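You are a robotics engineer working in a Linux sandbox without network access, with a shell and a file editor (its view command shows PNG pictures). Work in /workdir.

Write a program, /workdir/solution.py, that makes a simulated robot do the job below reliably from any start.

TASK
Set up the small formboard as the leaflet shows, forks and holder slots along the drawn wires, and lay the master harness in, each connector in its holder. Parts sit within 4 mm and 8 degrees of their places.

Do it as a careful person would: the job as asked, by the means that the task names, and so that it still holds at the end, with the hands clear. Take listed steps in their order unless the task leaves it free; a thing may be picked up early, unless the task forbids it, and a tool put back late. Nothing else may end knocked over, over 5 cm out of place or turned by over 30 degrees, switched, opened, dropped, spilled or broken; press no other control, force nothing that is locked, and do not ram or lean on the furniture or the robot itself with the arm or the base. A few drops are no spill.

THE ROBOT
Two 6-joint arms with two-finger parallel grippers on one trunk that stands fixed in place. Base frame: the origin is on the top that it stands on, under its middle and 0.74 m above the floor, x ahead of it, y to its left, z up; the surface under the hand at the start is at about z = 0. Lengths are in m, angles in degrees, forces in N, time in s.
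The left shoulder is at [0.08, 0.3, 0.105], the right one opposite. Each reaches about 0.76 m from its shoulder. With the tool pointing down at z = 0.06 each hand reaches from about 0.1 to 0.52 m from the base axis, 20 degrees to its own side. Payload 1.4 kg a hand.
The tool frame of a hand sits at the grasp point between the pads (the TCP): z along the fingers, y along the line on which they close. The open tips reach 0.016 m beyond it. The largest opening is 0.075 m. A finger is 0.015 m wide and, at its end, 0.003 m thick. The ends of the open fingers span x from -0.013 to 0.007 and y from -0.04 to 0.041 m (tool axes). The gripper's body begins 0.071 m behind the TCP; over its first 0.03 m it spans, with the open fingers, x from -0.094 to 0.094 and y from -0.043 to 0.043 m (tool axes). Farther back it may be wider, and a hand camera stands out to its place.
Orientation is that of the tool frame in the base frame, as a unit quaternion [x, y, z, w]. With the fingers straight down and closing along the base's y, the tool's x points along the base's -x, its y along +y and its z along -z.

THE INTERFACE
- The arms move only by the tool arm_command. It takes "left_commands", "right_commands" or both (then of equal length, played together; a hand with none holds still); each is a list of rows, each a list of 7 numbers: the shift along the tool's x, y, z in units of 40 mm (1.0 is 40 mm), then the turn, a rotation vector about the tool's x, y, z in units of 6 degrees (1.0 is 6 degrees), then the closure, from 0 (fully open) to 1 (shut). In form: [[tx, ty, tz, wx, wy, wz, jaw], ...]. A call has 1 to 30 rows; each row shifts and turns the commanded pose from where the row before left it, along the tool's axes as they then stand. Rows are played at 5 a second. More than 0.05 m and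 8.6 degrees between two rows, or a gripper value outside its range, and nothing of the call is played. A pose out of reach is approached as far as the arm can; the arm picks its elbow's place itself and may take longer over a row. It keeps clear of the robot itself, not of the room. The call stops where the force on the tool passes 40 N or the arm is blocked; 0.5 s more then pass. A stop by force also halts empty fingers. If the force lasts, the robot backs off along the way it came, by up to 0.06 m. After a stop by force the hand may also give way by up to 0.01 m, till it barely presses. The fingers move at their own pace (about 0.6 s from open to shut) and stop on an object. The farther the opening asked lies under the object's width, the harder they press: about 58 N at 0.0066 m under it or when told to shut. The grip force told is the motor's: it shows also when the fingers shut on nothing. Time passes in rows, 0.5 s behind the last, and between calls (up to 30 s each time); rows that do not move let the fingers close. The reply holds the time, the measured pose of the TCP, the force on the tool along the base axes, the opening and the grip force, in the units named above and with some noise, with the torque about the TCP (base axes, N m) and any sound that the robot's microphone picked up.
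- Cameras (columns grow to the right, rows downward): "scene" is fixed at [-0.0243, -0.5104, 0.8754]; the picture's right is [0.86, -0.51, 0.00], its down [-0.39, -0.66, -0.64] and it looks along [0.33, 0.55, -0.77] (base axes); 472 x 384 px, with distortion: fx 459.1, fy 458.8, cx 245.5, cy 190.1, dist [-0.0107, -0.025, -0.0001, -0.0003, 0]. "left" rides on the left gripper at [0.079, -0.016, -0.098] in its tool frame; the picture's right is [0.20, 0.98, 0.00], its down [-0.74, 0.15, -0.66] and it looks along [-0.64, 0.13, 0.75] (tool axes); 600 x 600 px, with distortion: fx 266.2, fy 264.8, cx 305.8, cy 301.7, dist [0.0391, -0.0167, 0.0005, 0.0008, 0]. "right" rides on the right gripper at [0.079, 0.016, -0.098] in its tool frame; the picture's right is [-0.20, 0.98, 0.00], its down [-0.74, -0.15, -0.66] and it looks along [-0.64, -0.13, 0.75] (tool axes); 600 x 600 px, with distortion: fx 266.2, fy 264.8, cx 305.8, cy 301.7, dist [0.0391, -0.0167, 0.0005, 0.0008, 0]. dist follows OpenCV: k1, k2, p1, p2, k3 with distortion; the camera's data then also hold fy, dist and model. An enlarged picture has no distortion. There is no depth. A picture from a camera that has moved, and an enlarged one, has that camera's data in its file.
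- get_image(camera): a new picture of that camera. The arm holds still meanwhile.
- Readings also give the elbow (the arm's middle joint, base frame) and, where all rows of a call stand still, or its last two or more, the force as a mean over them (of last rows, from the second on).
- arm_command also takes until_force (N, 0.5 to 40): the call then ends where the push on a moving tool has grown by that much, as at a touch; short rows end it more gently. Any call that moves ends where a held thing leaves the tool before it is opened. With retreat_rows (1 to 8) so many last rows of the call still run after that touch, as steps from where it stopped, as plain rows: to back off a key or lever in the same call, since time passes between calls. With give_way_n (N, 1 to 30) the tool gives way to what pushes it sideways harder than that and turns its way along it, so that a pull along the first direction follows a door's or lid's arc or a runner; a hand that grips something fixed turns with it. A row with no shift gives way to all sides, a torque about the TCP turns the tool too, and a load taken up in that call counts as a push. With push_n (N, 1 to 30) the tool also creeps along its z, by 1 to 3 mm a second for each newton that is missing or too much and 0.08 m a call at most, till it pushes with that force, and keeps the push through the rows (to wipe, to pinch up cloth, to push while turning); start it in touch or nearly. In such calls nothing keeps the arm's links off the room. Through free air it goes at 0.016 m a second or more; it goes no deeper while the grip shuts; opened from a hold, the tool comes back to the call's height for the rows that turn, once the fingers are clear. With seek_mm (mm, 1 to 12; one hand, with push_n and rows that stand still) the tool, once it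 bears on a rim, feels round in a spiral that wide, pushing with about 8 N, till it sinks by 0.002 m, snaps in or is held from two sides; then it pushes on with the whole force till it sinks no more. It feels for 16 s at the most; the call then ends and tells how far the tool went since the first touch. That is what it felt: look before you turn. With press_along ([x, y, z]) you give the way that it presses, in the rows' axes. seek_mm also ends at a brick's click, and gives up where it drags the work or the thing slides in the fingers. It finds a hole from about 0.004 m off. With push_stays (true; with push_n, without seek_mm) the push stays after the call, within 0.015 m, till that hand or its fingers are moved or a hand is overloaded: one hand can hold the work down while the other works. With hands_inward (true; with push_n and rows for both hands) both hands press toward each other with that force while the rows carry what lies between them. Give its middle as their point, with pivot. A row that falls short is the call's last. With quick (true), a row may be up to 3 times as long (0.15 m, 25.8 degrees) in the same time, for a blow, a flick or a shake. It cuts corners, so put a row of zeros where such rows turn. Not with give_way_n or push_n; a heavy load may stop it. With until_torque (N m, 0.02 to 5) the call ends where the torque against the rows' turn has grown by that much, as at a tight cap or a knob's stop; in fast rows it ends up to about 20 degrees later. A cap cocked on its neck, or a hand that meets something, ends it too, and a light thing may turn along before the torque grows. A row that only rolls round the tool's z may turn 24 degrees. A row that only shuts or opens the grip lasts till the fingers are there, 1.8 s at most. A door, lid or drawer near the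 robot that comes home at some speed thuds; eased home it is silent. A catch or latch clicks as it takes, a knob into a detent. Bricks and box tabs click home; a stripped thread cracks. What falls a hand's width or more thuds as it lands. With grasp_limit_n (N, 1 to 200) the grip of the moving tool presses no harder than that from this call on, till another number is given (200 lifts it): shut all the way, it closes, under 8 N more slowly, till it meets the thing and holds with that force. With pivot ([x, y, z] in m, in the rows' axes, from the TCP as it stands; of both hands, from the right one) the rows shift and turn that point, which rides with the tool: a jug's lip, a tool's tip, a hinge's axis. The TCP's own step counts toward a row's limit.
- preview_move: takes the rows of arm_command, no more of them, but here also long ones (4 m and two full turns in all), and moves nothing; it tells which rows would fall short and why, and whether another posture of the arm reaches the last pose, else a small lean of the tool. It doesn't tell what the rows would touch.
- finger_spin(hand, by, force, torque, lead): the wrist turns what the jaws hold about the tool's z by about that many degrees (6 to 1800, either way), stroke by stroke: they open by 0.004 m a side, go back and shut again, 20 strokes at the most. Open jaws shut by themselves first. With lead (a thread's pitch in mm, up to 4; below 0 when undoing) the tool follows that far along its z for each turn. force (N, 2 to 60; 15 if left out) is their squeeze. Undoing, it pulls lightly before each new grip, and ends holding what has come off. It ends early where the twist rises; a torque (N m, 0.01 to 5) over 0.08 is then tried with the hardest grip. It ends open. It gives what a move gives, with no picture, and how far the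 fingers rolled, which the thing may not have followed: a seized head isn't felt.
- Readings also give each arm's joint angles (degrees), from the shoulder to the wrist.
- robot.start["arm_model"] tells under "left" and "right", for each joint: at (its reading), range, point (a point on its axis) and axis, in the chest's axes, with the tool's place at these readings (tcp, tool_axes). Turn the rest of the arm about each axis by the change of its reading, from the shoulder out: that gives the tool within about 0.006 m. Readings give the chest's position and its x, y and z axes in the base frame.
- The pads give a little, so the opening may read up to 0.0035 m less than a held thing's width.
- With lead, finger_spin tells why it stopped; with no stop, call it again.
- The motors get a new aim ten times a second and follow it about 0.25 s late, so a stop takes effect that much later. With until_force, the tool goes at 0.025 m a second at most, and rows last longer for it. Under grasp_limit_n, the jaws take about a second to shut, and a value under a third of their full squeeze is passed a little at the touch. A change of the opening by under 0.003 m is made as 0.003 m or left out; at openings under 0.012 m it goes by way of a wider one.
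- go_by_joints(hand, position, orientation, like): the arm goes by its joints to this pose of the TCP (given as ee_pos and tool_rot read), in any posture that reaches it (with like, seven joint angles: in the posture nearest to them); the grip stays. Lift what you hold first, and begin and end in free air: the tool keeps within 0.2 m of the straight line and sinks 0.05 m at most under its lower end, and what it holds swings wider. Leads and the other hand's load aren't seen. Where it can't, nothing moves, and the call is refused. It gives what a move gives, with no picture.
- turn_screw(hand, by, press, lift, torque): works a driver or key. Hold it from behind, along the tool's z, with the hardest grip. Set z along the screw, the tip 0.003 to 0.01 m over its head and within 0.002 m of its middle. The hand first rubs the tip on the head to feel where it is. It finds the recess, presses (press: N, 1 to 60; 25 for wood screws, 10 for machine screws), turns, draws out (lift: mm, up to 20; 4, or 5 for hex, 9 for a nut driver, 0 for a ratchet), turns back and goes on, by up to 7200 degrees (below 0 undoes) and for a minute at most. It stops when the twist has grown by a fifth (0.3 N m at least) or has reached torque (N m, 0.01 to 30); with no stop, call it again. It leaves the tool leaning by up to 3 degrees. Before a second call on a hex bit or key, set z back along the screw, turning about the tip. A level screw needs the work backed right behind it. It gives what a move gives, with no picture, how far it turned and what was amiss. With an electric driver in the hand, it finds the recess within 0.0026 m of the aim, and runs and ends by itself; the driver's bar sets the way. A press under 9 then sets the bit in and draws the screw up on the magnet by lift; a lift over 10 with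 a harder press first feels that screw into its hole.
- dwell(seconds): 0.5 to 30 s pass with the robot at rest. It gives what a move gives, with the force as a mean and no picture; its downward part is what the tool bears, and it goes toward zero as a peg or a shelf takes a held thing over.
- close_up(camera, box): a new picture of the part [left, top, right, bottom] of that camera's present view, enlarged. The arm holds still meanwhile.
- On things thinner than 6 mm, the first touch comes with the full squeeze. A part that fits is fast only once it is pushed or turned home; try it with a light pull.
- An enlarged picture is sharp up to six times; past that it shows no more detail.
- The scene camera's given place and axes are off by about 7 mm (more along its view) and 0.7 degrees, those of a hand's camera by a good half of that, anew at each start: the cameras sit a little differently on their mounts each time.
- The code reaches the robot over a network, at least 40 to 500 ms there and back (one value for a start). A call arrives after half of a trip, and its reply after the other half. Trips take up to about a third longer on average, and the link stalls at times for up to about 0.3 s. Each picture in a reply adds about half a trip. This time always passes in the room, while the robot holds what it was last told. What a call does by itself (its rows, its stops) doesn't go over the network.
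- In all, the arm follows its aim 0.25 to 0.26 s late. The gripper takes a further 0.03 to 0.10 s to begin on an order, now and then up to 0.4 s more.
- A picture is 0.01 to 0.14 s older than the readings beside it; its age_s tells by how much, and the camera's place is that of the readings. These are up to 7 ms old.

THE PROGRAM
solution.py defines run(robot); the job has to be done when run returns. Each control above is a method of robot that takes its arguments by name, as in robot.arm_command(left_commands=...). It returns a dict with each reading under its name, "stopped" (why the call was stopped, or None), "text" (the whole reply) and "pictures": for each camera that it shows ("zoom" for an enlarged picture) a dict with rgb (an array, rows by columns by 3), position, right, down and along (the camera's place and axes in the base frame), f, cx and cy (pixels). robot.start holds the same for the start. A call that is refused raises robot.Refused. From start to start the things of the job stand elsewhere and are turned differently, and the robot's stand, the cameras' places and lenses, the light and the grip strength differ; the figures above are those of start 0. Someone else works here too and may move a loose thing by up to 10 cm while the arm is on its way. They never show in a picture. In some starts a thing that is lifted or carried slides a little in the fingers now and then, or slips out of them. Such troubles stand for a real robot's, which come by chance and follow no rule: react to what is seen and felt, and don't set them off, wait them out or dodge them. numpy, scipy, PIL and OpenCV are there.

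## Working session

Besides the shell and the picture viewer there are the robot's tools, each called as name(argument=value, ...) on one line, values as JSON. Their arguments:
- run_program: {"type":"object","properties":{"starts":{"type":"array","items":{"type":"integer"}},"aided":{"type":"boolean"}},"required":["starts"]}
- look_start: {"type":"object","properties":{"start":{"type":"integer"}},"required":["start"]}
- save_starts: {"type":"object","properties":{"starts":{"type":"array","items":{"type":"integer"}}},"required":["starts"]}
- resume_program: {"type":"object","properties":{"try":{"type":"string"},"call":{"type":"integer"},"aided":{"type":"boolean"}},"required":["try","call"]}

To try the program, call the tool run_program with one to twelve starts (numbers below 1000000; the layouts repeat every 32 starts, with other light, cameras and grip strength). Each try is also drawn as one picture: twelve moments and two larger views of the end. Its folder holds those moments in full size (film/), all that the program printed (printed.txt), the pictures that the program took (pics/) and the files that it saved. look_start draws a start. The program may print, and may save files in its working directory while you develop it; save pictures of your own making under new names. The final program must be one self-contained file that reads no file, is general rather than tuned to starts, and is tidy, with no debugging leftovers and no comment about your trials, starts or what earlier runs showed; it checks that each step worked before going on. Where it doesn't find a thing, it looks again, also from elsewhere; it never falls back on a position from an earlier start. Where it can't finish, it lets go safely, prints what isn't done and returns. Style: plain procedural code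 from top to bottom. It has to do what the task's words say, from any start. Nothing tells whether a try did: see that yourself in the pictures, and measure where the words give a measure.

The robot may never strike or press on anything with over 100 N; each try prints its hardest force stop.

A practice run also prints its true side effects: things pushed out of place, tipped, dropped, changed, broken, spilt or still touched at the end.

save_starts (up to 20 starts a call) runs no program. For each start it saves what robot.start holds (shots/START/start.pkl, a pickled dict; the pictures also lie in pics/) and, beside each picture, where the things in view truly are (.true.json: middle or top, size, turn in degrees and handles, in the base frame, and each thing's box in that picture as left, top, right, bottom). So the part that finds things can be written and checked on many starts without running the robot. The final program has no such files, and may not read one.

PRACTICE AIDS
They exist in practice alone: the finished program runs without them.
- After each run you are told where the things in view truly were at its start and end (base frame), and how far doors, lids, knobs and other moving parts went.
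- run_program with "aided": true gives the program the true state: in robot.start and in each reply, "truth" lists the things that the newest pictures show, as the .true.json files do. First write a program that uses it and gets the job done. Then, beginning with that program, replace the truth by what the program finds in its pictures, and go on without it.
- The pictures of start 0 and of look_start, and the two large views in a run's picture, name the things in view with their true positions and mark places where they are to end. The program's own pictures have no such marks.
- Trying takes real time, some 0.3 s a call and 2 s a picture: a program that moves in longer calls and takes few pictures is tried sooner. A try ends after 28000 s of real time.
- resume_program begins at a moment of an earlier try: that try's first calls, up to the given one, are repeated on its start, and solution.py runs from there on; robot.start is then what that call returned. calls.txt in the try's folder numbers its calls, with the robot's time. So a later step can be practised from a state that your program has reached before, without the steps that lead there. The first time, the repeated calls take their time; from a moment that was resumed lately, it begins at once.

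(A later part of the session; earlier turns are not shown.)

```bash
cd /workdir/dev; cat src/01_head.py src/02_arm.py src/03_shapes.py
```

```text
"""Set up the formboard as its leaflet shows and lay the master harness in.

Both arms first calibrate themselves on the drawing of the board. The hand cameras then find every
part by fitting its shape to the edges in the pictures. A planner picks grasps that clear everything
nearby, by way of a free hole where a part has to be stood up or passed to the other hand. Each part
is measured again in the fingers before it is put in, and looked at afterwards.

Lengths are in metres and angles in radians; tables of sizes are in millimetres. A pose is a 4 x 4
matrix, and a twist is a shift followed by a rotation vector.
"""
import itertools
from types import SimpleNamespace as Record

import cv2
import numpy as np
from scipy.ndimage import map_coordinates
from scipy.spatial import ConvexHull
from scipy.spatial.transform import Rotation

MM = 0.001
DEG = np.pi / 180
X, Y, Z = 0, 1, 2
UP = np.array([0.0, 0.0, 1.0])


# ---------------------------------------------------------------- poses

def shift(x=0.0, y=0.0, z=0.0):
    x, y, z = np.broadcast_arrays(x, y, z)
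    pose = np.tile(np.eye(4), x.shape + (1, 1))
    pose[..., 0, 3], pose[..., 1, 3], pose[..., 2, 3] = x, y, z
    return pose


def turn(axis, angle):
    i, j = (axis + 1) % 3, (axis + 2) % 3
    pose = np.tile(np.eye(4), np.shape(angle) + (1, 1))
    pose[..., i, i] = pose[..., j, j] = np.cos(angle)
    pose[..., j, i] = np.sin(angle)
    pose[..., i, j] = -np.sin(angle)
    return pose


def inverse(pose):
    result = np.array(pose, float)
    result[..., :3, :3] = np.swapaxes(pose[..., :3, :3], -1, -2)
    result[..., :3, 3] = -np.einsum("...ji,...j->...i", pose[..., :3, :3], pose[..., :3, 3])
    return result


def from_twist(twist):
    twist = np.array(twist, float)
    pose = shift(twist[..., 0], twist[..., 1], twist[..., 2])
    turns = Rotation.from_rotvec(twist[..., 3:].reshape(-1, 3)).as_matrix()
    pose[..., :3, :3] = turns.reshape(twist.shape[:-1] + (3, 3))
    return pose


def to_twist(pose):
    turns = Rotation.from_matrix(pose[..., :3, :3].reshape(-1, 3, 3)).as_rotvec()
    return np.concatenate([pose[..., :3, 3], turns.reshape(pose.shape[:-2] + (3,))], -1)


def twist_map(pose):
    """The matrix that takes a small twist from the axes of this pose to the outer axes."""
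    rotation = pose[:3, :3]
    return np.block([[rotation, np.cross(pose[:3, 3], rotation.T).T], [np.zeros((3, 3)), rotation]])


def carry(pose, points):
    return np.asarray(points) @ np.swapaxes(pose[..., :3, :3], -1, -2) + pose[..., None, :3, 3]


def carry_point(pose, point):
    return pose[..., :3, :3] @ np.asarray(point, float) + pose[..., :3, 3]


def length(vectors):
    return np.linalg.norm(vectors, axis=-1)


def unit(vectors):
    return vectors / np.maximum(length(vectors), 1e-12)[..., None]


def pose_gap(first, second):
    """The distance and the angle between two poses."""
    twist = to_twist(inverse(first) @ second)
    return length(twist[..., :3]), length(twist[..., 3:])


def heading(pose):
    return np.arctan2(pose[..., 1, 0], pose[..., 0, 0])


def spread(distance, angle):
    """The covariance of a pose that is uncertain by this distance and this angle."""
    return np.diag(np.concatenate([np.ones(3) * distance, np.ones(3) * angle]) ** 2)


def in_axes_of(pose, covariance):
    """A covariance that is given along the outer axes, in the axes of this pose."""
    turned = np.kron(np.eye(2), pose[:3, :3])
    return turned.T @ covariance @ turned


def grid(*axes):
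    return np.stack(np.meshgrid(*axes, indexing="ij"), -1).reshape(-1, len(axes)).T


def points_along(start, end, step):
    count = max(1, int(round(length(np.subtract(end, start)) / step)))
    return start + np.outer((np.arange(count) + 0.5) / count, np.subtract(end, start))


# ---------------------------------------------------------------- the arms

SIDES = ("left", "right")
ARM_BASE = {"left": shift(0.06, 0.3, 0.105), "right": shift(0.06, -0.3, 0.105)}
SHOULDER, UPPER_ARM, FOREARM, WRIST, ELBOW_BEND = 0.02, 0.264, 0.2523, 0.0741, 13.76 * DEG
HAND = shift(0.0439, 0, 0.166)
JOINTS_LOW = np.array([-140, -84, 28, -85, -72, -114]) * DEG
JOINTS_HIGH = np.array([140, 114, 168, 85, 72, 114]) * DEG
ROOM_WEIGHTS, LEAST_ROOM = np.array([1, 1, 0.35, 1, 1, 1]), -2 * DEG
FULL_OPENING = 0.075
PARKED = {"left": np.array([20, -35, 110, 80, 0, 0]) * DEG, "right": np.array([-20, -35, 110, 80, 0, 0]) * DEG}

# What calibration finds for an arm: joint offsets, twists of its base and its camera, and sag.
OFFSETS, BASE_TWIST, CAMERA_TWIST, SAG = slice(0, 6), slice(6, 12), slice(12, 18), slice(18, 22)
ERROR_SIZES = np.array([3 * DEG] * 6 + [0.03, 0.03, 0.01] + [1.2 * DEG, 1.2 * DEG, 3 * DEG]
                       + [5 * MM] * 3 + [0.5 * DEG] * 3 + [0.1 * DEG, 0.2 * DEG, 0.6 * DEG, 0.8 * DEG])
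NO_ERRORS = np.zeros(len(ERROR_SIZES))


def joint_errors(joints, errors):
    """How far the joints truly lie from their readings: an offset, and sag under gravity."""
    upper, fore, tool = np.moveaxis(np.cumsum(joints[..., 1:4], -1), -1, 0)
    wrist = 8.8 * np.sin(tool) * (WRIST + 0.06 * np.cos(joints[..., 4]))
    elbow = wrist + 17.7 * FOREARM * np.sin(fore - ELBOW_BEND)
    shoulder = elbow + 28.4 * UPPER_ARM * np.sin(upper)
    swing = 0.53 * np.sin(joints[..., 4]) * np.cos(tool)
    sag = errors[..., SAG] * np.stack([shoulder, elbow, wrist, swing], -1)
    return errors[..., OFFSETS] + np.pad(sag, [(0, 0)] * (sag.ndim - 1) + [(1, 1)])


def link_poses(side, joints, errors):
    """The poses of the upper arm, the forearm, the wrist and the tool."""
    q = np.moveaxis(joints + joint_errors(joints, errors), -1, 0)
    base = ARM_BASE[side] @ from_twist(errors[..., BASE_TWIST])
    upper = base @ turn(Z, q[0]) @ shift(SHOULDER) @ turn(Y, q[1])
    fore = upper @ shift(z=UPPER_ARM) @ turn(Y, q[2] - ELBOW_BEND)
    wrist = fore @ shift(z=FOREARM) @ turn(Y, q[3] + ELBOW_BEND)
    return upper, fore, wrist, wrist @ shift(z=WRIST) @ turn(X, q[4]) @ turn(Z, q[5]) @ HAND


def tool_pose(side, joints, errors):
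    return link_poses(side, joints, errors)[-1]


def solve_joints(side, tool, errors):
    """The joint readings that bring the tool to this pose; where it is too far, they stretch the arm toward it."""
    hand = inverse(ARM_BASE[side] @ from_twist(errors[BASE_TWIST])) @ tool @ inverse(HAND)
    x, y, z = np.moveaxis(hand[..., :3, 3], -1, 0)
    yaw = np.arctan2(y, x)
    local = turn(Z, -yaw) @ hand
    pitch = np.arctan2(local[..., 0, 2], local[..., 2, 2]) % (2 * np.pi)
    out, up = np.hypot(x, y) - SHOULDER - WRIST * np.sin(pitch), z - WRIST * np.cos(pitch)
    cosine = (out ** 2 + up ** 2 - UPPER_ARM ** 2 - FOREARM ** 2) / (2 * UPPER_ARM * FOREARM)
    elbow = np.arccos(np.clip(cosine, -1, 1))
    upper = np.arctan2(out, up) - np.arctan2(FOREARM * np.sin(elbow), UPPER_ARM + FOREARM * np.cos(elbow))
    joints = np.stack([yaw, upper, elbow + ELBOW_BEND, pitch - upper - elbow - ELBOW_BEND,
                       np.arcsin(np.clip(-local[..., 1, 2], -1, 1)),
                       np.arctan2(local[..., 1, 0], local[..., 1, 1])], -1)
    return joints - joint_errors(joints - errors[OFFSETS], errors)


def joint_room(joints):
    """The angle left to the nearest end of a joint's range (the elbow's counts less); negative out of reach."""
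    return np.minimum((joints - JOINTS_LOW) * ROOM_WEIGHTS, JOINTS_HIGH - joints).min(-1)


def within_reach(joints):
    """The nearest postures that the arm can take."""
    low, high = JOINTS_LOW + LEAST_ROOM / ROOM_WEIGHTS, JOINTS_HIGH - LEAST_ROOM
    bend = np.maximum(low[2] - joints[..., 2:3], 0)
    return np.clip(joints + bend * [0, -0.5, 1, -0.5, 0, 0], low, high)


def read_tool(reply, side):
    pose = shift(*reply[side + "_ee_pos"])
    pose[:3, :3] = Rotation.from_quat(reply[side + "_tool_rot"]).as_matrix()
    return pose


def read_camera(picture):
    pose = shift(*picture["position"])
    axes = np.column_stack([picture["right"], picture["down"], picture["along"]])
    pose[:3, :3] = Rotation.from_matrix(axes).as_matrix()
    return pose


def new_arm(start, side):
    picture = start["pictures"][side]
    return Record(side=side, errors=NO_ERRORS.copy(), opening=start[side + "_width"], load=None,
                  mount=inverse(read_tool(start, side)) @ read_camera(picture),
                  joints=solve_joints(side, read_tool(start, side), NO_ERRORS),
                  lens=Record(f=picture["f"], centre=np.array([picture["cx"], picture["cy"]]),
                              size=picture["rgb"].shape[0]),
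                  doubt=np.diag(ERROR_SIZES ** 2), gain=None, calibrated=False, setbacks=[])


def tool_of(arm, joints=None):
    return tool_pose(arm.side, arm.joints if joints is None else joints, arm.errors)


def mount_of(arm):
    return arm.mount @ from_twist(arm.errors[CAMERA_TWIST])


def joints_for(arm, tool):
    return solve_joints(arm.side, tool, arm.errors)


# ---------------------------------------------------------------- shapes

def loft(*levels):
    """The corners of a convex piece from level rectangles (z, x from, x to, y from, y to)."""
    return np.array([(x, y, z) for z, x0, x1, y0, y1 in levels for x in (x0, x1) for y in (y0, y1)]) * MM


def lathe(*levels):
    """The corners of a convex round piece from level circles (z, radius)."""
    angles = np.arange(24) * 15 * DEG
    return np.array([(r * np.cos(a), r * np.sin(a), z) for z, r in levels for a in angles]) * MM


def bevelled(x, y, z, bevel=0.7):
    """The corners of a block with bevelled edges that stands on the origin, from its half sides and its height."""
    u, v = x - bevel, y - bevel
    return loft((0, -u, u, -v, v), (z, -u, u, -v, v),
                *[(height, *sides) for height in (bevel, z - bevel) for sides in ((-x, x, -v, v), (-u, u, -y, y))])


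def mirrored(piece):
    return [piece, piece * [1, -1, 1]]


def piece_planes(pieces):
    """The bounding planes of convex pieces, padded to one array."""
    planes = [np.unique(ConvexHull(piece).equations.round(7), axis=0) for piece in pieces]
    most = max(len(rows) for rows in planes)
    return np.array([np.vstack([rows] + [rows[:1]] * (most - len(rows))) for rows in planes])


def height_over(points, planes):
    """About how far points lie outside convex pieces that are given by their planes; below zero inside."""
    parts = np.array_split(np.reshape(points, (-1, 3)), np.size(points) // 3000 + 1)
    heights = [(planes[..., :3] @ part.T + planes[..., 3:]).max(1).min(0) for part in parts]
    return np.concatenate(heights).reshape(np.shape(points)[:-1])


def solid(body, peg=(), step=1.2 * MM):
    """A shape made of convex pieces, with points along its edges and the two faces at each."""
    pieces = list(body) + list(peg)
    planes = piece_planes(pieces)
    rows = []
    for index, piece in enumerate(pieces):
        hull = ConvexHull(piece)
        for face, corner in itertools.product(range(len(hull.simplices)), range(3)):
            other = hull.neighbors[face, corner]
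            normals = hull.equations[[face, other], :3]
            start, end = piece[np.delete(hull.simplices[face], corner)]
            if other > face and normals[0] @ normals[1] < 0.9995:
                rows += [[*point, *unit(end - start), *normals.ravel(), index < len(body)]
                         for point in points_along(start, end, step)]
    rows = np.array(rows)
    points, along, first, second = (rows[:, i:i + 3] for i in (0, 3, 6, 9))
    covered = np.zeros(len(rows), bool)
    for normal, other in ((first, second), (second, first)):
        inward = -unit(other - normal * np.sum(normal * other, 1)[:, None])
        covered |= height_over(points + (0.05 * normal + 0.15 * inward) * MM, planes) < 0
    free = ~covered
    return Record(pieces=pieces, body=list(body), planes=planes, points=points[free], along=along[free],
                  first=first[free], second=second[free], signed=rows[free, 12] > 0)


def drawing(lines, step=2.5):
    """A flat shape from lines (x, y, x, y, signed) that are darker on their left where signed."""
    rows = []
    for x0, y0, x1, y1, signed in lines:
        start, end = np.array([x0, y0, 0.0]), np.array([x1, y1, 0.0])
        rows += [[*point * MM, *unit(end - start), signed] for point in points_along(start, end, step)]
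    rows = np.array(rows)
    return Record(planes=None, points=rows[:, :3], along=rows[:, 3:6], signed=rows[:, 6] > 0)


def frame_lines(x, y, half_x, half_y, signed=True, corner=1.0, dark_inside=True):
    lines = [(x - half_x + corner, y - half_y, x + half_x - corner, y - half_y),
             (x + half_x, y - half_y + corner, x + half_x, y + half_y - corner),
             (x + half_x - corner, y + half_y, x - half_x + corner, y + half_y),
             (x - half_x, y + half_y - corner, x - half_x, y - half_y + corner)]
    return [(line if dark_inside else line[2:] + line[:2]) + (signed,) for line in lines]


def stroke_lines(x0, y0, x1, y1, half_width):
    dx, dy = unit(np.array([y1 - y0, x0 - x1], float)) * half_width
    return [(x0 + dx, y0 + dy, x1 + dx, y1 + dy, True), (x1 - dx, y1 - dy, x0 - dx, y0 - dy, True)]


def box(pose, low, high):
    """An obstacle: a box between two corners (in mm) in the axes of a pose."""
    low, high = np.multiply(low, MM), np.multiply(high, MM)
    return Record(pose=pose @ shift(*(low + high) / 2), half=(high - low) / 2)


# The board, in its own axes: x along the trunk from white to orange, z up from its top.
# A place is (kind, x, y, the heading of the wire or of the holder's slot), in the leaflet's steps.
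STEPS = [[("fork", -115, 0, 0), ("fork", -35, 0, 0), ("fork", 30, 0, 0), ("fork", 112, 0, 0)],
         [("fork", -70, 38, 90), ("fork", -55, -70, 0), ("fork", 108, 70, 0)],
         [("post", 74, 56, 0), ("post", -14, -56, 0)],
         [("green", -70, 80, -90), ("red", 155, 70, 180), ("white", -160, 0, 0),
          ("orange", 160, 0, 180), ("yellow", -105, -70, 0)]]
PLACES = [place for step in STEPS for place in step]
HOLDERS = [place[0] for place in STEPS[3]]
HARNESS_PLACE = ("harness", 0, 0, 0)
SPARE_HOLES = [(-150, 70), (-10, 70), (70, -60), (140, -70)]
BOARD_TOP, BOARD_HALF = 26.0, (201.0, 121.0)
BLOCK_TOP, BLOCK_HALF = 21.4, (140.0, 88.0)
BLOCK_HOLES = [(x, y) for x in (-112, -56, 0, 56, 112) for y in (-58, 0, 58)]
LEAFLET_WIDTH, LEAFLET_HEIGHT, LEAFLET_DEPTH, LEAFLET_SLOPE = 420.0, 297.0, 193.0, 62 * DEG
HOLE_HALF, PEG_LENGTH = 6.2, 14.3


def board_drawing():
    lines = frame_lines(0, 0, 195, 115, dark_inside=False)
    for kind, x, y, angle in PLACES:
        if kind not in ("post", "white"):
            half = (8.95, 13.9) if kind == "fork" else (21.2, 19.2)
            lines += frame_lines(x, y, *(half[::-1] if angle % 180 else half))
    for start, end in [(-137, -126), (-104, -74), (-66, -46), (-24, -4), (4, 19), (41, 56), (64, 101), (123, 137)]:
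        lines += stroke_lines(start, 0, end, 0, 3.3)
    for branch in [(-70, 5, -70, 27), (-70, 49, -70, 57), (0, -5, 0, -46), (60, 5, 60, 46), (82, 70, 97, 70),
                   (119, 70, 132, 70), (-22, -70, -44, -70), (-66, -70, -82, -70)]:
        lines += stroke_lines(*branch, 2.62)
    return drawing(lines)


def block_drawing():
    lines = frame_lines(0, 0, *BLOCK_HALF, signed=False)
    for x, y in BLOCK_HOLES:
        lines += frame_lines(x, y, HOLE_HALF, HOLE_HALF, signed=False, corner=2.0)
    return drawing(lines, 2.0)


BOARD, BLOCK = board_drawing(), block_drawing()
LEAFLET = drawing([(210, 0, -210, 0, True), (-210, 0, -210, 120, True), (210, 120, 210, 0, True)], 4.0)

# The fingers, in tool axes: their far edge and their thickness from the tip back.
FINGER_Z = np.array([16.0, -11.0, -31.0, -43.0, -51.0, -66.0])
FINGER_BACK = np.array([-6.5, -31.5, -50.0, -70.0, -96.0, -96.0])
FINGER_THICK = np.array([3.0, 7.5, 16.8, 22.3, 26.0, 26.0])
FINGER_FRONT = 6.5


def finger_pieces(opening):
    inner = opening / 2 / MM
    levels = [(z, back, FINGER_FRONT, inner, inner + thick)
              for z, back, thick in zip(FINGER_Z, FINGER_BACK, FINGER_THICK)]
    return [piece for pair in zip(levels, levels[1:]) for piece in mirrored(loft(*pair))]


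def gripper_pieces(opening):
    reach = max(opening / 2 / MM + 26, 43)
    return finger_pieces(opening) + [loft((-63, -96, 8, -reach, reach), (-86, -96, 8, -43, 43)),
                                     loft((-86, -75, -13, -31, 31), (-190, -75, -13, -31, 31))]


def finger_boxes(tool, opening):
    """Boxes that stand for the fingers where they hide something, a little clear of what they hold."""
    inner = opening / 2 / MM + 1
    return [box(tool, (back, y, near), (FINGER_FRONT + 1, y + thick, far))
            for far, near, back, thick in zip(FINGER_Z, FINGER_Z[1:], FINGER_BACK[1:], FINGER_THICK[1:])
            for y in (inner, -inner - thick)]


def box_clearance(centres, radii, obstacles):
    """For each set of balls, how far it stays from the boxes (up to 30 mm; below zero inside)."""
    clearance = np.full(centres.shape[:-2], 0.03)
    centres = centres.astype(np.float32)
    low, high = (centres - radii[:, None]).min(-2) - 0.03, (centres + radii[:, None]).max(-2) + 0.03
    for obstacle in obstacles:
        middle, extent = obstacle.pose[:3, 3], np.abs(obstacle.pose[:3, :3]) @ obstacle.half
        near = np.all((middle + extent > low) & (middle - extent < high), -1)
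        if near.any():
            local = np.abs((centres[near] - np.float32(middle)) @ np.float32(obstacle.pose[:3, :3]))
            x, y, z = np.moveaxis(local - np.float32(obstacle.half), -1, 0)
            outside = np.sqrt(np.maximum(x, 0) ** 2 + np.maximum(y, 0) ** 2 + np.maximum(z, 0) ** 2)
            distance = outside + np.minimum(np.maximum(np.maximum(x, y), z), 0)
            clearance[near] = np.minimum(clearance[near], (distance - radii).min(-1))
    return clearance


def ball_row(start, end, radius, step):
    return [(*point, radius) for point in np.linspace(start, end, int(length(np.subtract(end, start)) / step) + 2)]


def finger_balls():
    """Balls (x, y, z, radius) that fill one finger whose inner face is at y = 0, and points on its edges."""
    balls, z = [], FINGER_Z[0] - 1.5
    while z > FINGER_Z[-1]:
        radius, back = np.interp(-z, -FINGER_Z, FINGER_THICK) / 2, np.interp(-z, -FINGER_Z, FINGER_BACK)
        step = max(4.0, 1.2 * radius)
        balls += ball_row((back + 1.4 * radius, radius, z), (FINGER_FRONT - radius, radius, z), radius, step)
        z -= step
    for face, edge in itertools.product((0, 1), (FINGER_BACK, np.full(6, FINGER_FRONT))):
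        corners = np.column_stack([edge, face * FINGER_THICK, FINGER_Z])
        balls += [ball for pair in zip(corners, corners[1:]) for ball in ball_row(*pair, 0.0, 8.0)]
    return np.unique(np.array(balls), axis=0) * MM


FINGER_BALLS = finger_balls()
LEAST_GAP, THIN = 3.5 * MM, 6 * MM


def both_fingers(opening):
    return np.vstack([(FINGER_BALLS + [0, opening / 2, 0, 0]) * [1, side, 1, 1] for side in (-1, 1)])
```

```bash
cd /workdir/dev; cat src/11_plan.py
```

```text
# ---------------------------------------------------------------- planning a move

LIFTS = np.array([0, 10, 22, 38, 55, 72]) * MM
LEAST_CLEARANCE = 1.2 * MM
EXTRA_MOVE, POOR_HOLD, UNKNOWN_WAY_ON, LAST_RESORT = 2.5, 8.0, 12.0, 22.0


def straight_way_up(tools):
    """The poses through which the tool should leave a grasp: straight up, and then backward too."""
    ways = np.repeat(tools[..., None, :, :], len(LIFTS), -3)
    ways[..., 2, 3] += LIFTS
    ways[..., :2, 3] -= 0.7 * np.maximum(LIFTS - 0.038, 0)[:, None] * ways[..., :2, 2]
    return ways


def way_up(arm, tool):
    """The way up from a grasp, bent where it would leave the arm's reach."""
    return tool_of(arm, within_reach(joints_for(arm, straight_way_up(tool))))


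def stance_clearance(arm, tools, widths, gap, obstacles):
    """How clear the arm stays at each grasp and on its way there, and the room left in its joints."""
    ways = straight_way_up(tools)
    joints = joints_for(arm, ways)
    room, joints = joint_room(joints), within_reach(joints)
    starts_straight = length(tool_of(arm, joints[:, 2])[:, :3, 3] - ways[:, 2, :3, 3]) < 3 * MM
    clearance = np.where((room[:, 0] > LEAST_ROOM) & starts_straight, 0.03, -1.0)
    for step, opened in [(0, 1), (0, 0), (1, 0)] + [(step, 1) for step in range(1, len(LIFTS))]:
        alive = np.flatnonzero(clearance > -2 * MM)
        for part in np.array_split(alive, len(alive) // 400 + 1) if len(alive) else []:
            clearance[part] = np.minimum(clearance[part], arm_clearance(
                arm, joints[part, step], obstacles, widths[part] + 2 * gap * opened))
    return clearance, room.min(1)


def guard_costs(arm, tools, widths):
    """What it costs that the robot may stop short of each grasp to keep clear of itself."""
    costs = np.zeros(len(tools))
    near = np.flatnonzero(tools[:, 0, 3] < 0.3)
    for part in np.array_split(near, len(near) // 400 + 1) if len(near) else []:
        joints = joints_for(arm, straight_way_up(tools[part]))
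        clearance = np.min([guard_clearance(arm, joints[:, step], widths[part] + 2 * LEAST_GAP) for step in (0, 3)], 0)
        costs[part] = 6 * np.maximum(1 - clearance / (6 * MM), 0) ** 2
    return costs


def stance_costs(arm, poses, holds, obstacles):
    """What it costs to stand at each of a thing's poses with each hold; infinite where that can't be."""
    tools = (poses[:, None] @ holds.poses).reshape(-1, 4, 4)
    widths, costs = np.tile(holds.widths, len(poses)), np.full(len(tools), np.inf)
    likely = (tools[:, 2, 2] < -0.3) & (np.abs(tools[:, 2, 1]) < 0.85)
    likely[likely] = joint_room(joints_for(arm, tools[likely])) > LEAST_ROOM
    if likely.any():
        clearance, room = stance_clearance(arm, tools[likely], widths[likely], LEAST_GAP, obstacles)
        costs[likely] = (2.5 * np.maximum(1 - clearance / 0.008, 0) ** 2 + 3 * np.maximum(1 - room / (8 * DEG), 0) ** 2
                         + 2 * np.abs(tools[likely, 2, 1]) + np.where(clearance < LEAST_CLEARANCE, np.inf, 0))
    free = np.isfinite(costs)
    if free.any():
        costs[free] += guard_costs(arm, tools[free], widths[free])
        for setback in arm.setbacks:
            distance, angle = pose_gap(setback, tools[free])
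            costs[free] += 5 * np.exp(-(distance / 0.02) ** 2 - (angle / (25 * DEG)) ** 2)
    return costs.reshape(len(poses), len(holds.poses))


def some_of(holds, chosen):
    return Record(poses=holds.poses[chosen], widths=holds.widths[chosen], costs=holds.costs[chosen])


def holds_at(arm, pose, holds, obstacles):
    """Those of the holds that an arm can take on a thing at this pose, with that cost added."""
    costs = holds.costs + stance_costs(arm, pose[None], holds, obstacles)[0]
    return some_of(Record(poses=holds.poses, widths=holds.widths, costs=costs), np.isfinite(costs))


def varied(holds, count):
    """A few of the holds: cheap ones that differ from each other."""
    costs, chosen = holds.costs.copy(), []
    while len(chosen) < min(count, len(costs)):
        chosen.append(costs.argmin())
        distance, angle = pose_gap(holds.poses[chosen[-1]], holds.poses)
        costs += 3 * np.exp(-(distance / 0.007) ** 2 - (angle / (16 * DEG)) ** 2)
        costs[chosen[-1]] = np.inf
    return some_of(holds, np.array(chosen, int))


def hole_stops(plate, hole, count, cost=0.0):
    """The ways in which a thing can sit in a hole. A stop is a pose on a plate, or on the table."""
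    return [Record(plate=plate, pose=hole @ turn(Z, 2 * np.pi * index / count), cost=cost) for index in range(count)]


def place_stops(place):
    kind, x, y, angle = place
    pose = shift(x * MM, y * MM, HARNESS_ON_BOARD * (kind == "harness")) @ turn(Z, angle * DEG)
    return hole_stops("board", pose, KINDS[kind].symmetry)


def stop_poses(job, stops):
    return np.array([stop.pose if stop.plate is None else getattr(job, stop.plate) @ stop.pose for stop in stops])


def sits_at(job, thing, place):
    return place[0] == thing.kind and any(np.allclose(thing.pose, pose, atol=MM)
                                          for pose in stop_poses(job, place_stops(place)))


def empty_places(job, places):
    return [place for place in places if not any(sits_at(job, thing, place) for thing in job.things)]


def loose_things(job):
    return [thing for thing in job.things if not any(sits_at(job, thing, place) for place in PLACES + [HARNESS_PLACE])]


def has_room(kind, poses, obstacles, margin):
    """Whether a thing at each pose would keep this far from the obstacles."""
    balls = KINDS[kind].balls
    return box_clearance(carry(poses, balls[:, :3]), balls[:, 3], obstacles) > margin


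def on_table(job, kind, poses):
    inland = cv2.erode(job.table, np.ones((15, 15), np.uint8), borderValue=0).astype(np.float32)
    return map_values(inland, poses, KINDS[kind].balls[::6, :3] / MM).min(1) > 0.5


def floor_obstacles(job, thing):
    bases = [obstacle for arm in job.arms.values() for obstacle in base_boxes(arm)]
    return ROBOT_BOXES + bases + leaflet_boxes(job) + plate_boxes(job) + thing_boxes(others_than(job, thing))


def waiting_stops(job, thing):
    """Where a thing can wait to be grasped anew: a part in a free hole, the harness on the table."""
    if thing.kind == "harness":
        x, y, angle = grid(np.arange(0.2, 0.46, 0.06), np.arange(-0.4, 0.7, 0.05), np.arange(0, 360, 20) * DEG)
        poses = shift(x, y, HARNESS_ON_TABLE) @ turn(Z, angle)
        poses = poses[on_table(job, "harness", poses) & has_room("harness", poses, floor_obstacles(job, thing), 0.02)]
        return [Record(plate=None, pose=pose, cost=2 * length(pose[:3, 3] - thing.pose[:3, 3])) for pose in poses]
    stops = [stop for plate, hole in holes(job) for stop in hole_stops(plate, hole, 4, 1.0 * (plate == "board"))]
    poses = stop_poses(job, stops)
    free = has_room(thing.kind, poses, thing_boxes(others_than(job, thing)), 0.012)
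    free &= length(poses[:, :3, 3] - thing.pose[:3, 3]) > 0.01
    return list(itertools.compress(stops, free))


def lying_stops(job, thing, spins):
    """Free spots on the table where a part could lie, best with its peg pointing away from an arm."""
    corners, stops = np.vstack(KINDS[thing.kind].shape.pieces), []
    runway = np.array([(x, y, 0.0) for x in (0.02, -0.02, -0.06, -0.1, -0.14) for y in (-0.015, 0.015)])
    bearing, reach = grid(np.arange(-100, 101, 8) * DEG, np.arange(0.2, 0.56, 0.04))
    for arm, swing in itertools.product(job.arms.values(), np.arange(-120, 121, 30) * DEG):
        spots = shift(*ARM_BASE[arm.side][:2, 3]) @ turn(Z, bearing) @ shift(reach) @ turn(Z, swing)
        clearance = box_clearance(carry(spots, runway), np.full(len(runway), 0.012), floor_obstacles(job, thing))
        costs = 100 * (0.03 - clearance) + 2 * length(spots[:, :3, 3] - thing.pose[:3, 3]) + 2 * abs(swing)
        costs[(clearance < 0.005) | ~on_table(job, thing.kind, spots)] = np.inf
        for _ in range(min(6, np.isfinite(costs).sum())):
            index = costs.argmin()
            for pose in spots[index] @ turn(Y, -90 * DEG) @ turn(Z, spins) @ shift(*-KINDS[thing.kind].middle):
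                lying = shift(z=-carry(pose, corners)[:, 2].min()) @ pose
                stops.append(Record(plate=None, pose=lying, cost=costs[index]))
            costs[length(spots[:, :3, 3] - spots[index, :3, 3]) < 0.07] = np.inf
    return [stop for stop in stops if np.isfinite(stop.cost)]


def cheapest_move(job, thing, options, stops, onward=0.0):
    """The cheapest of the options (an arm and its holds) that takes a thing to one of the stops, or None."""
    best = None
    for arm, holds in options if stops else []:
        costs = holds.costs + stance_costs(arm, stop_poses(job, stops), holds, obstacles_for(job, arm, thing))
        costs = costs + np.reshape(onward + np.array([stop.cost for stop in stops]), (-1, 1))
        if costs.size and costs.min() < (np.inf if best is None else best.cost):
            stop, hold = np.unravel_index(costs.argmin(), costs.shape)
            best = Record(thing=thing, arm=arm, grasp=holds.poses[hold], width=holds.widths[hold], stop=stops[stop],
                          cost=costs.min())
    return best


def rough_grasps(thing):
    """Level pinches on a part from every side, however it lies: good enough to carry it to a better spot."""
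    corners, middle = carry(thing.pose, np.vstack(KINDS[thing.kind].shape.pieces)), middle_of(thing)
    spin, tilt, along, height = grid(np.arange(0, 360, 15) * DEG, np.arange(-70, 71, 10) * DEG,
                                     np.array([-6, 0, 6]) * MM, np.array([0, 5, 10]) * MM)
    tools = shift(*middle) @ grasp_pose(spin, tilt, along, 0, height)
    across = carry(inverse(tools), corners)[..., 1]
    widths, tools = np.ptp(across, 1), tools @ shift(y=(across.min(1) + across.max(1)) / 2)
    costs = LAST_RESORT + (widths + np.abs(along) + 2 * height) / (8 * MM)
    keep = (widths < FULL_OPENING - 2 * LEAST_GAP) & (middle[2] + height < corners[:, 2].max())
    return some_of(Record(poses=inverse(thing.pose) @ tools, widths=widths, costs=costs), keep)


def pick_options(job, thing):
    """For each arm, the holds that it can take on a thing; where all are poor, those askew or rough too."""
    def options_among(grasps):
        return [(arm, holds_at(arm, thing.pose, grasps, obstacles_for(job, arm, thing))) for arm in job.arms.values()]

    kind, stands_free = KINDS[thing.kind], thing.pose[2, 2] > 0.99 and thing.pose[2, 3] < (PEG_LENGTH + 3) * MM
    options = options_among(kind.grasps)
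    if least_cost(options) > POOR_HOLD and stands_free and kind.askew is not None:
        options += options_among(kind.askew)
    if least_cost(options) > LAST_RESORT and thing.kind != "harness":
        options += options_among(rough_grasps(thing))
    return options


def least_cost(options):
    return min(holds.costs.min(initial=np.inf) for _, holds in options)


def move_by_waiting_stop(job, thing, options, places):
    """The best move to a stop from which the thing can go on to the first of the places."""
    stops = waiting_stops(job, thing)
    onward = np.full(len(stops), UNKNOWN_WAY_ON)
    for arm in job.arms.values() if stops and places else []:
        obstacles = obstacles_for(job, arm, thing)
        for goal in stop_poses(job, place_stops(places[0])[:1 if thing.kind == "post" else 2]):
            holds = varied(holds_at(arm, goal, KINDS[thing.kind].grasps, obstacles), 10)
            costs = holds.costs + stance_costs(arm, stop_poses(job, stops), holds, obstacles)
            onward = np.minimum(onward, costs.min(1, initial=np.inf))
    options = [(arm, varied(holds, 30)) for arm, holds in options]
    return cheapest_move(job, thing, options, stops, onward + EXTRA_MOVE * (1 + thing.moves))


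def move_by_lying_stop(job, thing, options):
    """The best move that lays a part down, if possible where it can be grasped so as to stand it up."""
    options = [(arm, varied(holds, 12)) for arm, holds in options]
    spins = {round(np.arctan2(pose[0, 1], pose[1, 1]) / DEG) % 180 for _, holds in options for pose in holds.poses}
    stops = lying_stops(job, thing, np.array([spin + flip for spin in spins for flip in (0, 180)]) * DEG)
    grasps, onward = KINDS[thing.kind].grasps, np.full(len(stops), UNKNOWN_WAY_ON)
    steep = some_of(grasps, np.abs(grasps.poses[:, 2, 2] + np.cos(40 * DEG)) < 0.01)
    for arm in job.arms.values():
        obstacles = obstacles_for(job, arm, thing)
        for index, stop in enumerate(stops):
            holds = varied(some_of(steep, np.abs((stop.pose @ steep.poses)[:, 2, 1]) < 0.1), 10)
            onward[index] = holds_at(arm, stop.pose, holds, obstacles).costs.min(initial=onward[index])
    return cheapest_move(job, thing, options, stops, onward + UNKNOWN_WAY_ON + EXTRA_MOVE * (1 + thing.moves))


def plan_move(job, thing, options, places):
    """The next move for a thing: straight to one of the places if that is good enough, else to a stop."""
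    if not np.isfinite(least_cost(options)):
        return None
    if least_cost(options) > LAST_RESORT and thing.kind != "harness":
        return move_by_lying_stop(job, thing, options)
    loose = thing_boxes([other for other in loose_things(job) if other is not thing])
    places = [place for place in places
              if place[0] == thing.kind and has_room(thing.kind, stop_poses(job, place_stops(place)), loose, MM).all()]
    moves = [cheapest_move(job, thing, options, [stop for place in places for stop in place_stops(place)])]
    if moves[0] is None or moves[0].cost > least_cost(options) + 1.5 + EXTRA_MOVE * (1 + thing.moves):
        moves.append(move_by_waiting_stop(job, thing, options, places))
    if not any(moves) and thing.kind != "harness":
        moves.append(move_by_lying_stop(job, thing, options))
    return min(filter(None, moves), key=lambda move: move.cost, default=None)


def next_move(job, places):
    """The next move: for what has strayed onto the board, belongs in the places, or else is in their parts' way."""
    loose = loose_things(job)
    wanted = [thing for thing in loose if thing.kind in [place[0] for place in places]]
    waiting = [getattr(job, plate) @ hole for plate, hole in holes(job)]
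    strays = [thing for thing in loose if on_plate(middle_of(thing)[None], job.board, BOARD_HALF)[0]
              and min(length(hole[:3, 3] - thing.pose[:3, 3]) for hole in waiting) > 4 * MM]
    neighbours = [thing for thing in loose if thing.moves == 0
                  and any(0 < length(middle_of(thing) - middle_of(other)) < 0.11 for other in wanted + strays)]
    under_way = [thing for thing in wanted if thing.moves]
    for things, limit in ((strays, np.inf), (under_way, LAST_RESORT), (wanted, LAST_RESORT),
                          (neighbours, LAST_RESORT), (wanted, np.inf)):
        choices = [(thing, pick_options(job, thing)) for thing in things]
        for thing, options in sorted(choices, key=lambda choice: least_cost(choice[1])):
            move = plan_move(job, thing, options, places) if least_cost(options) < limit else None
            if move is not None:
                return move
    return None
```

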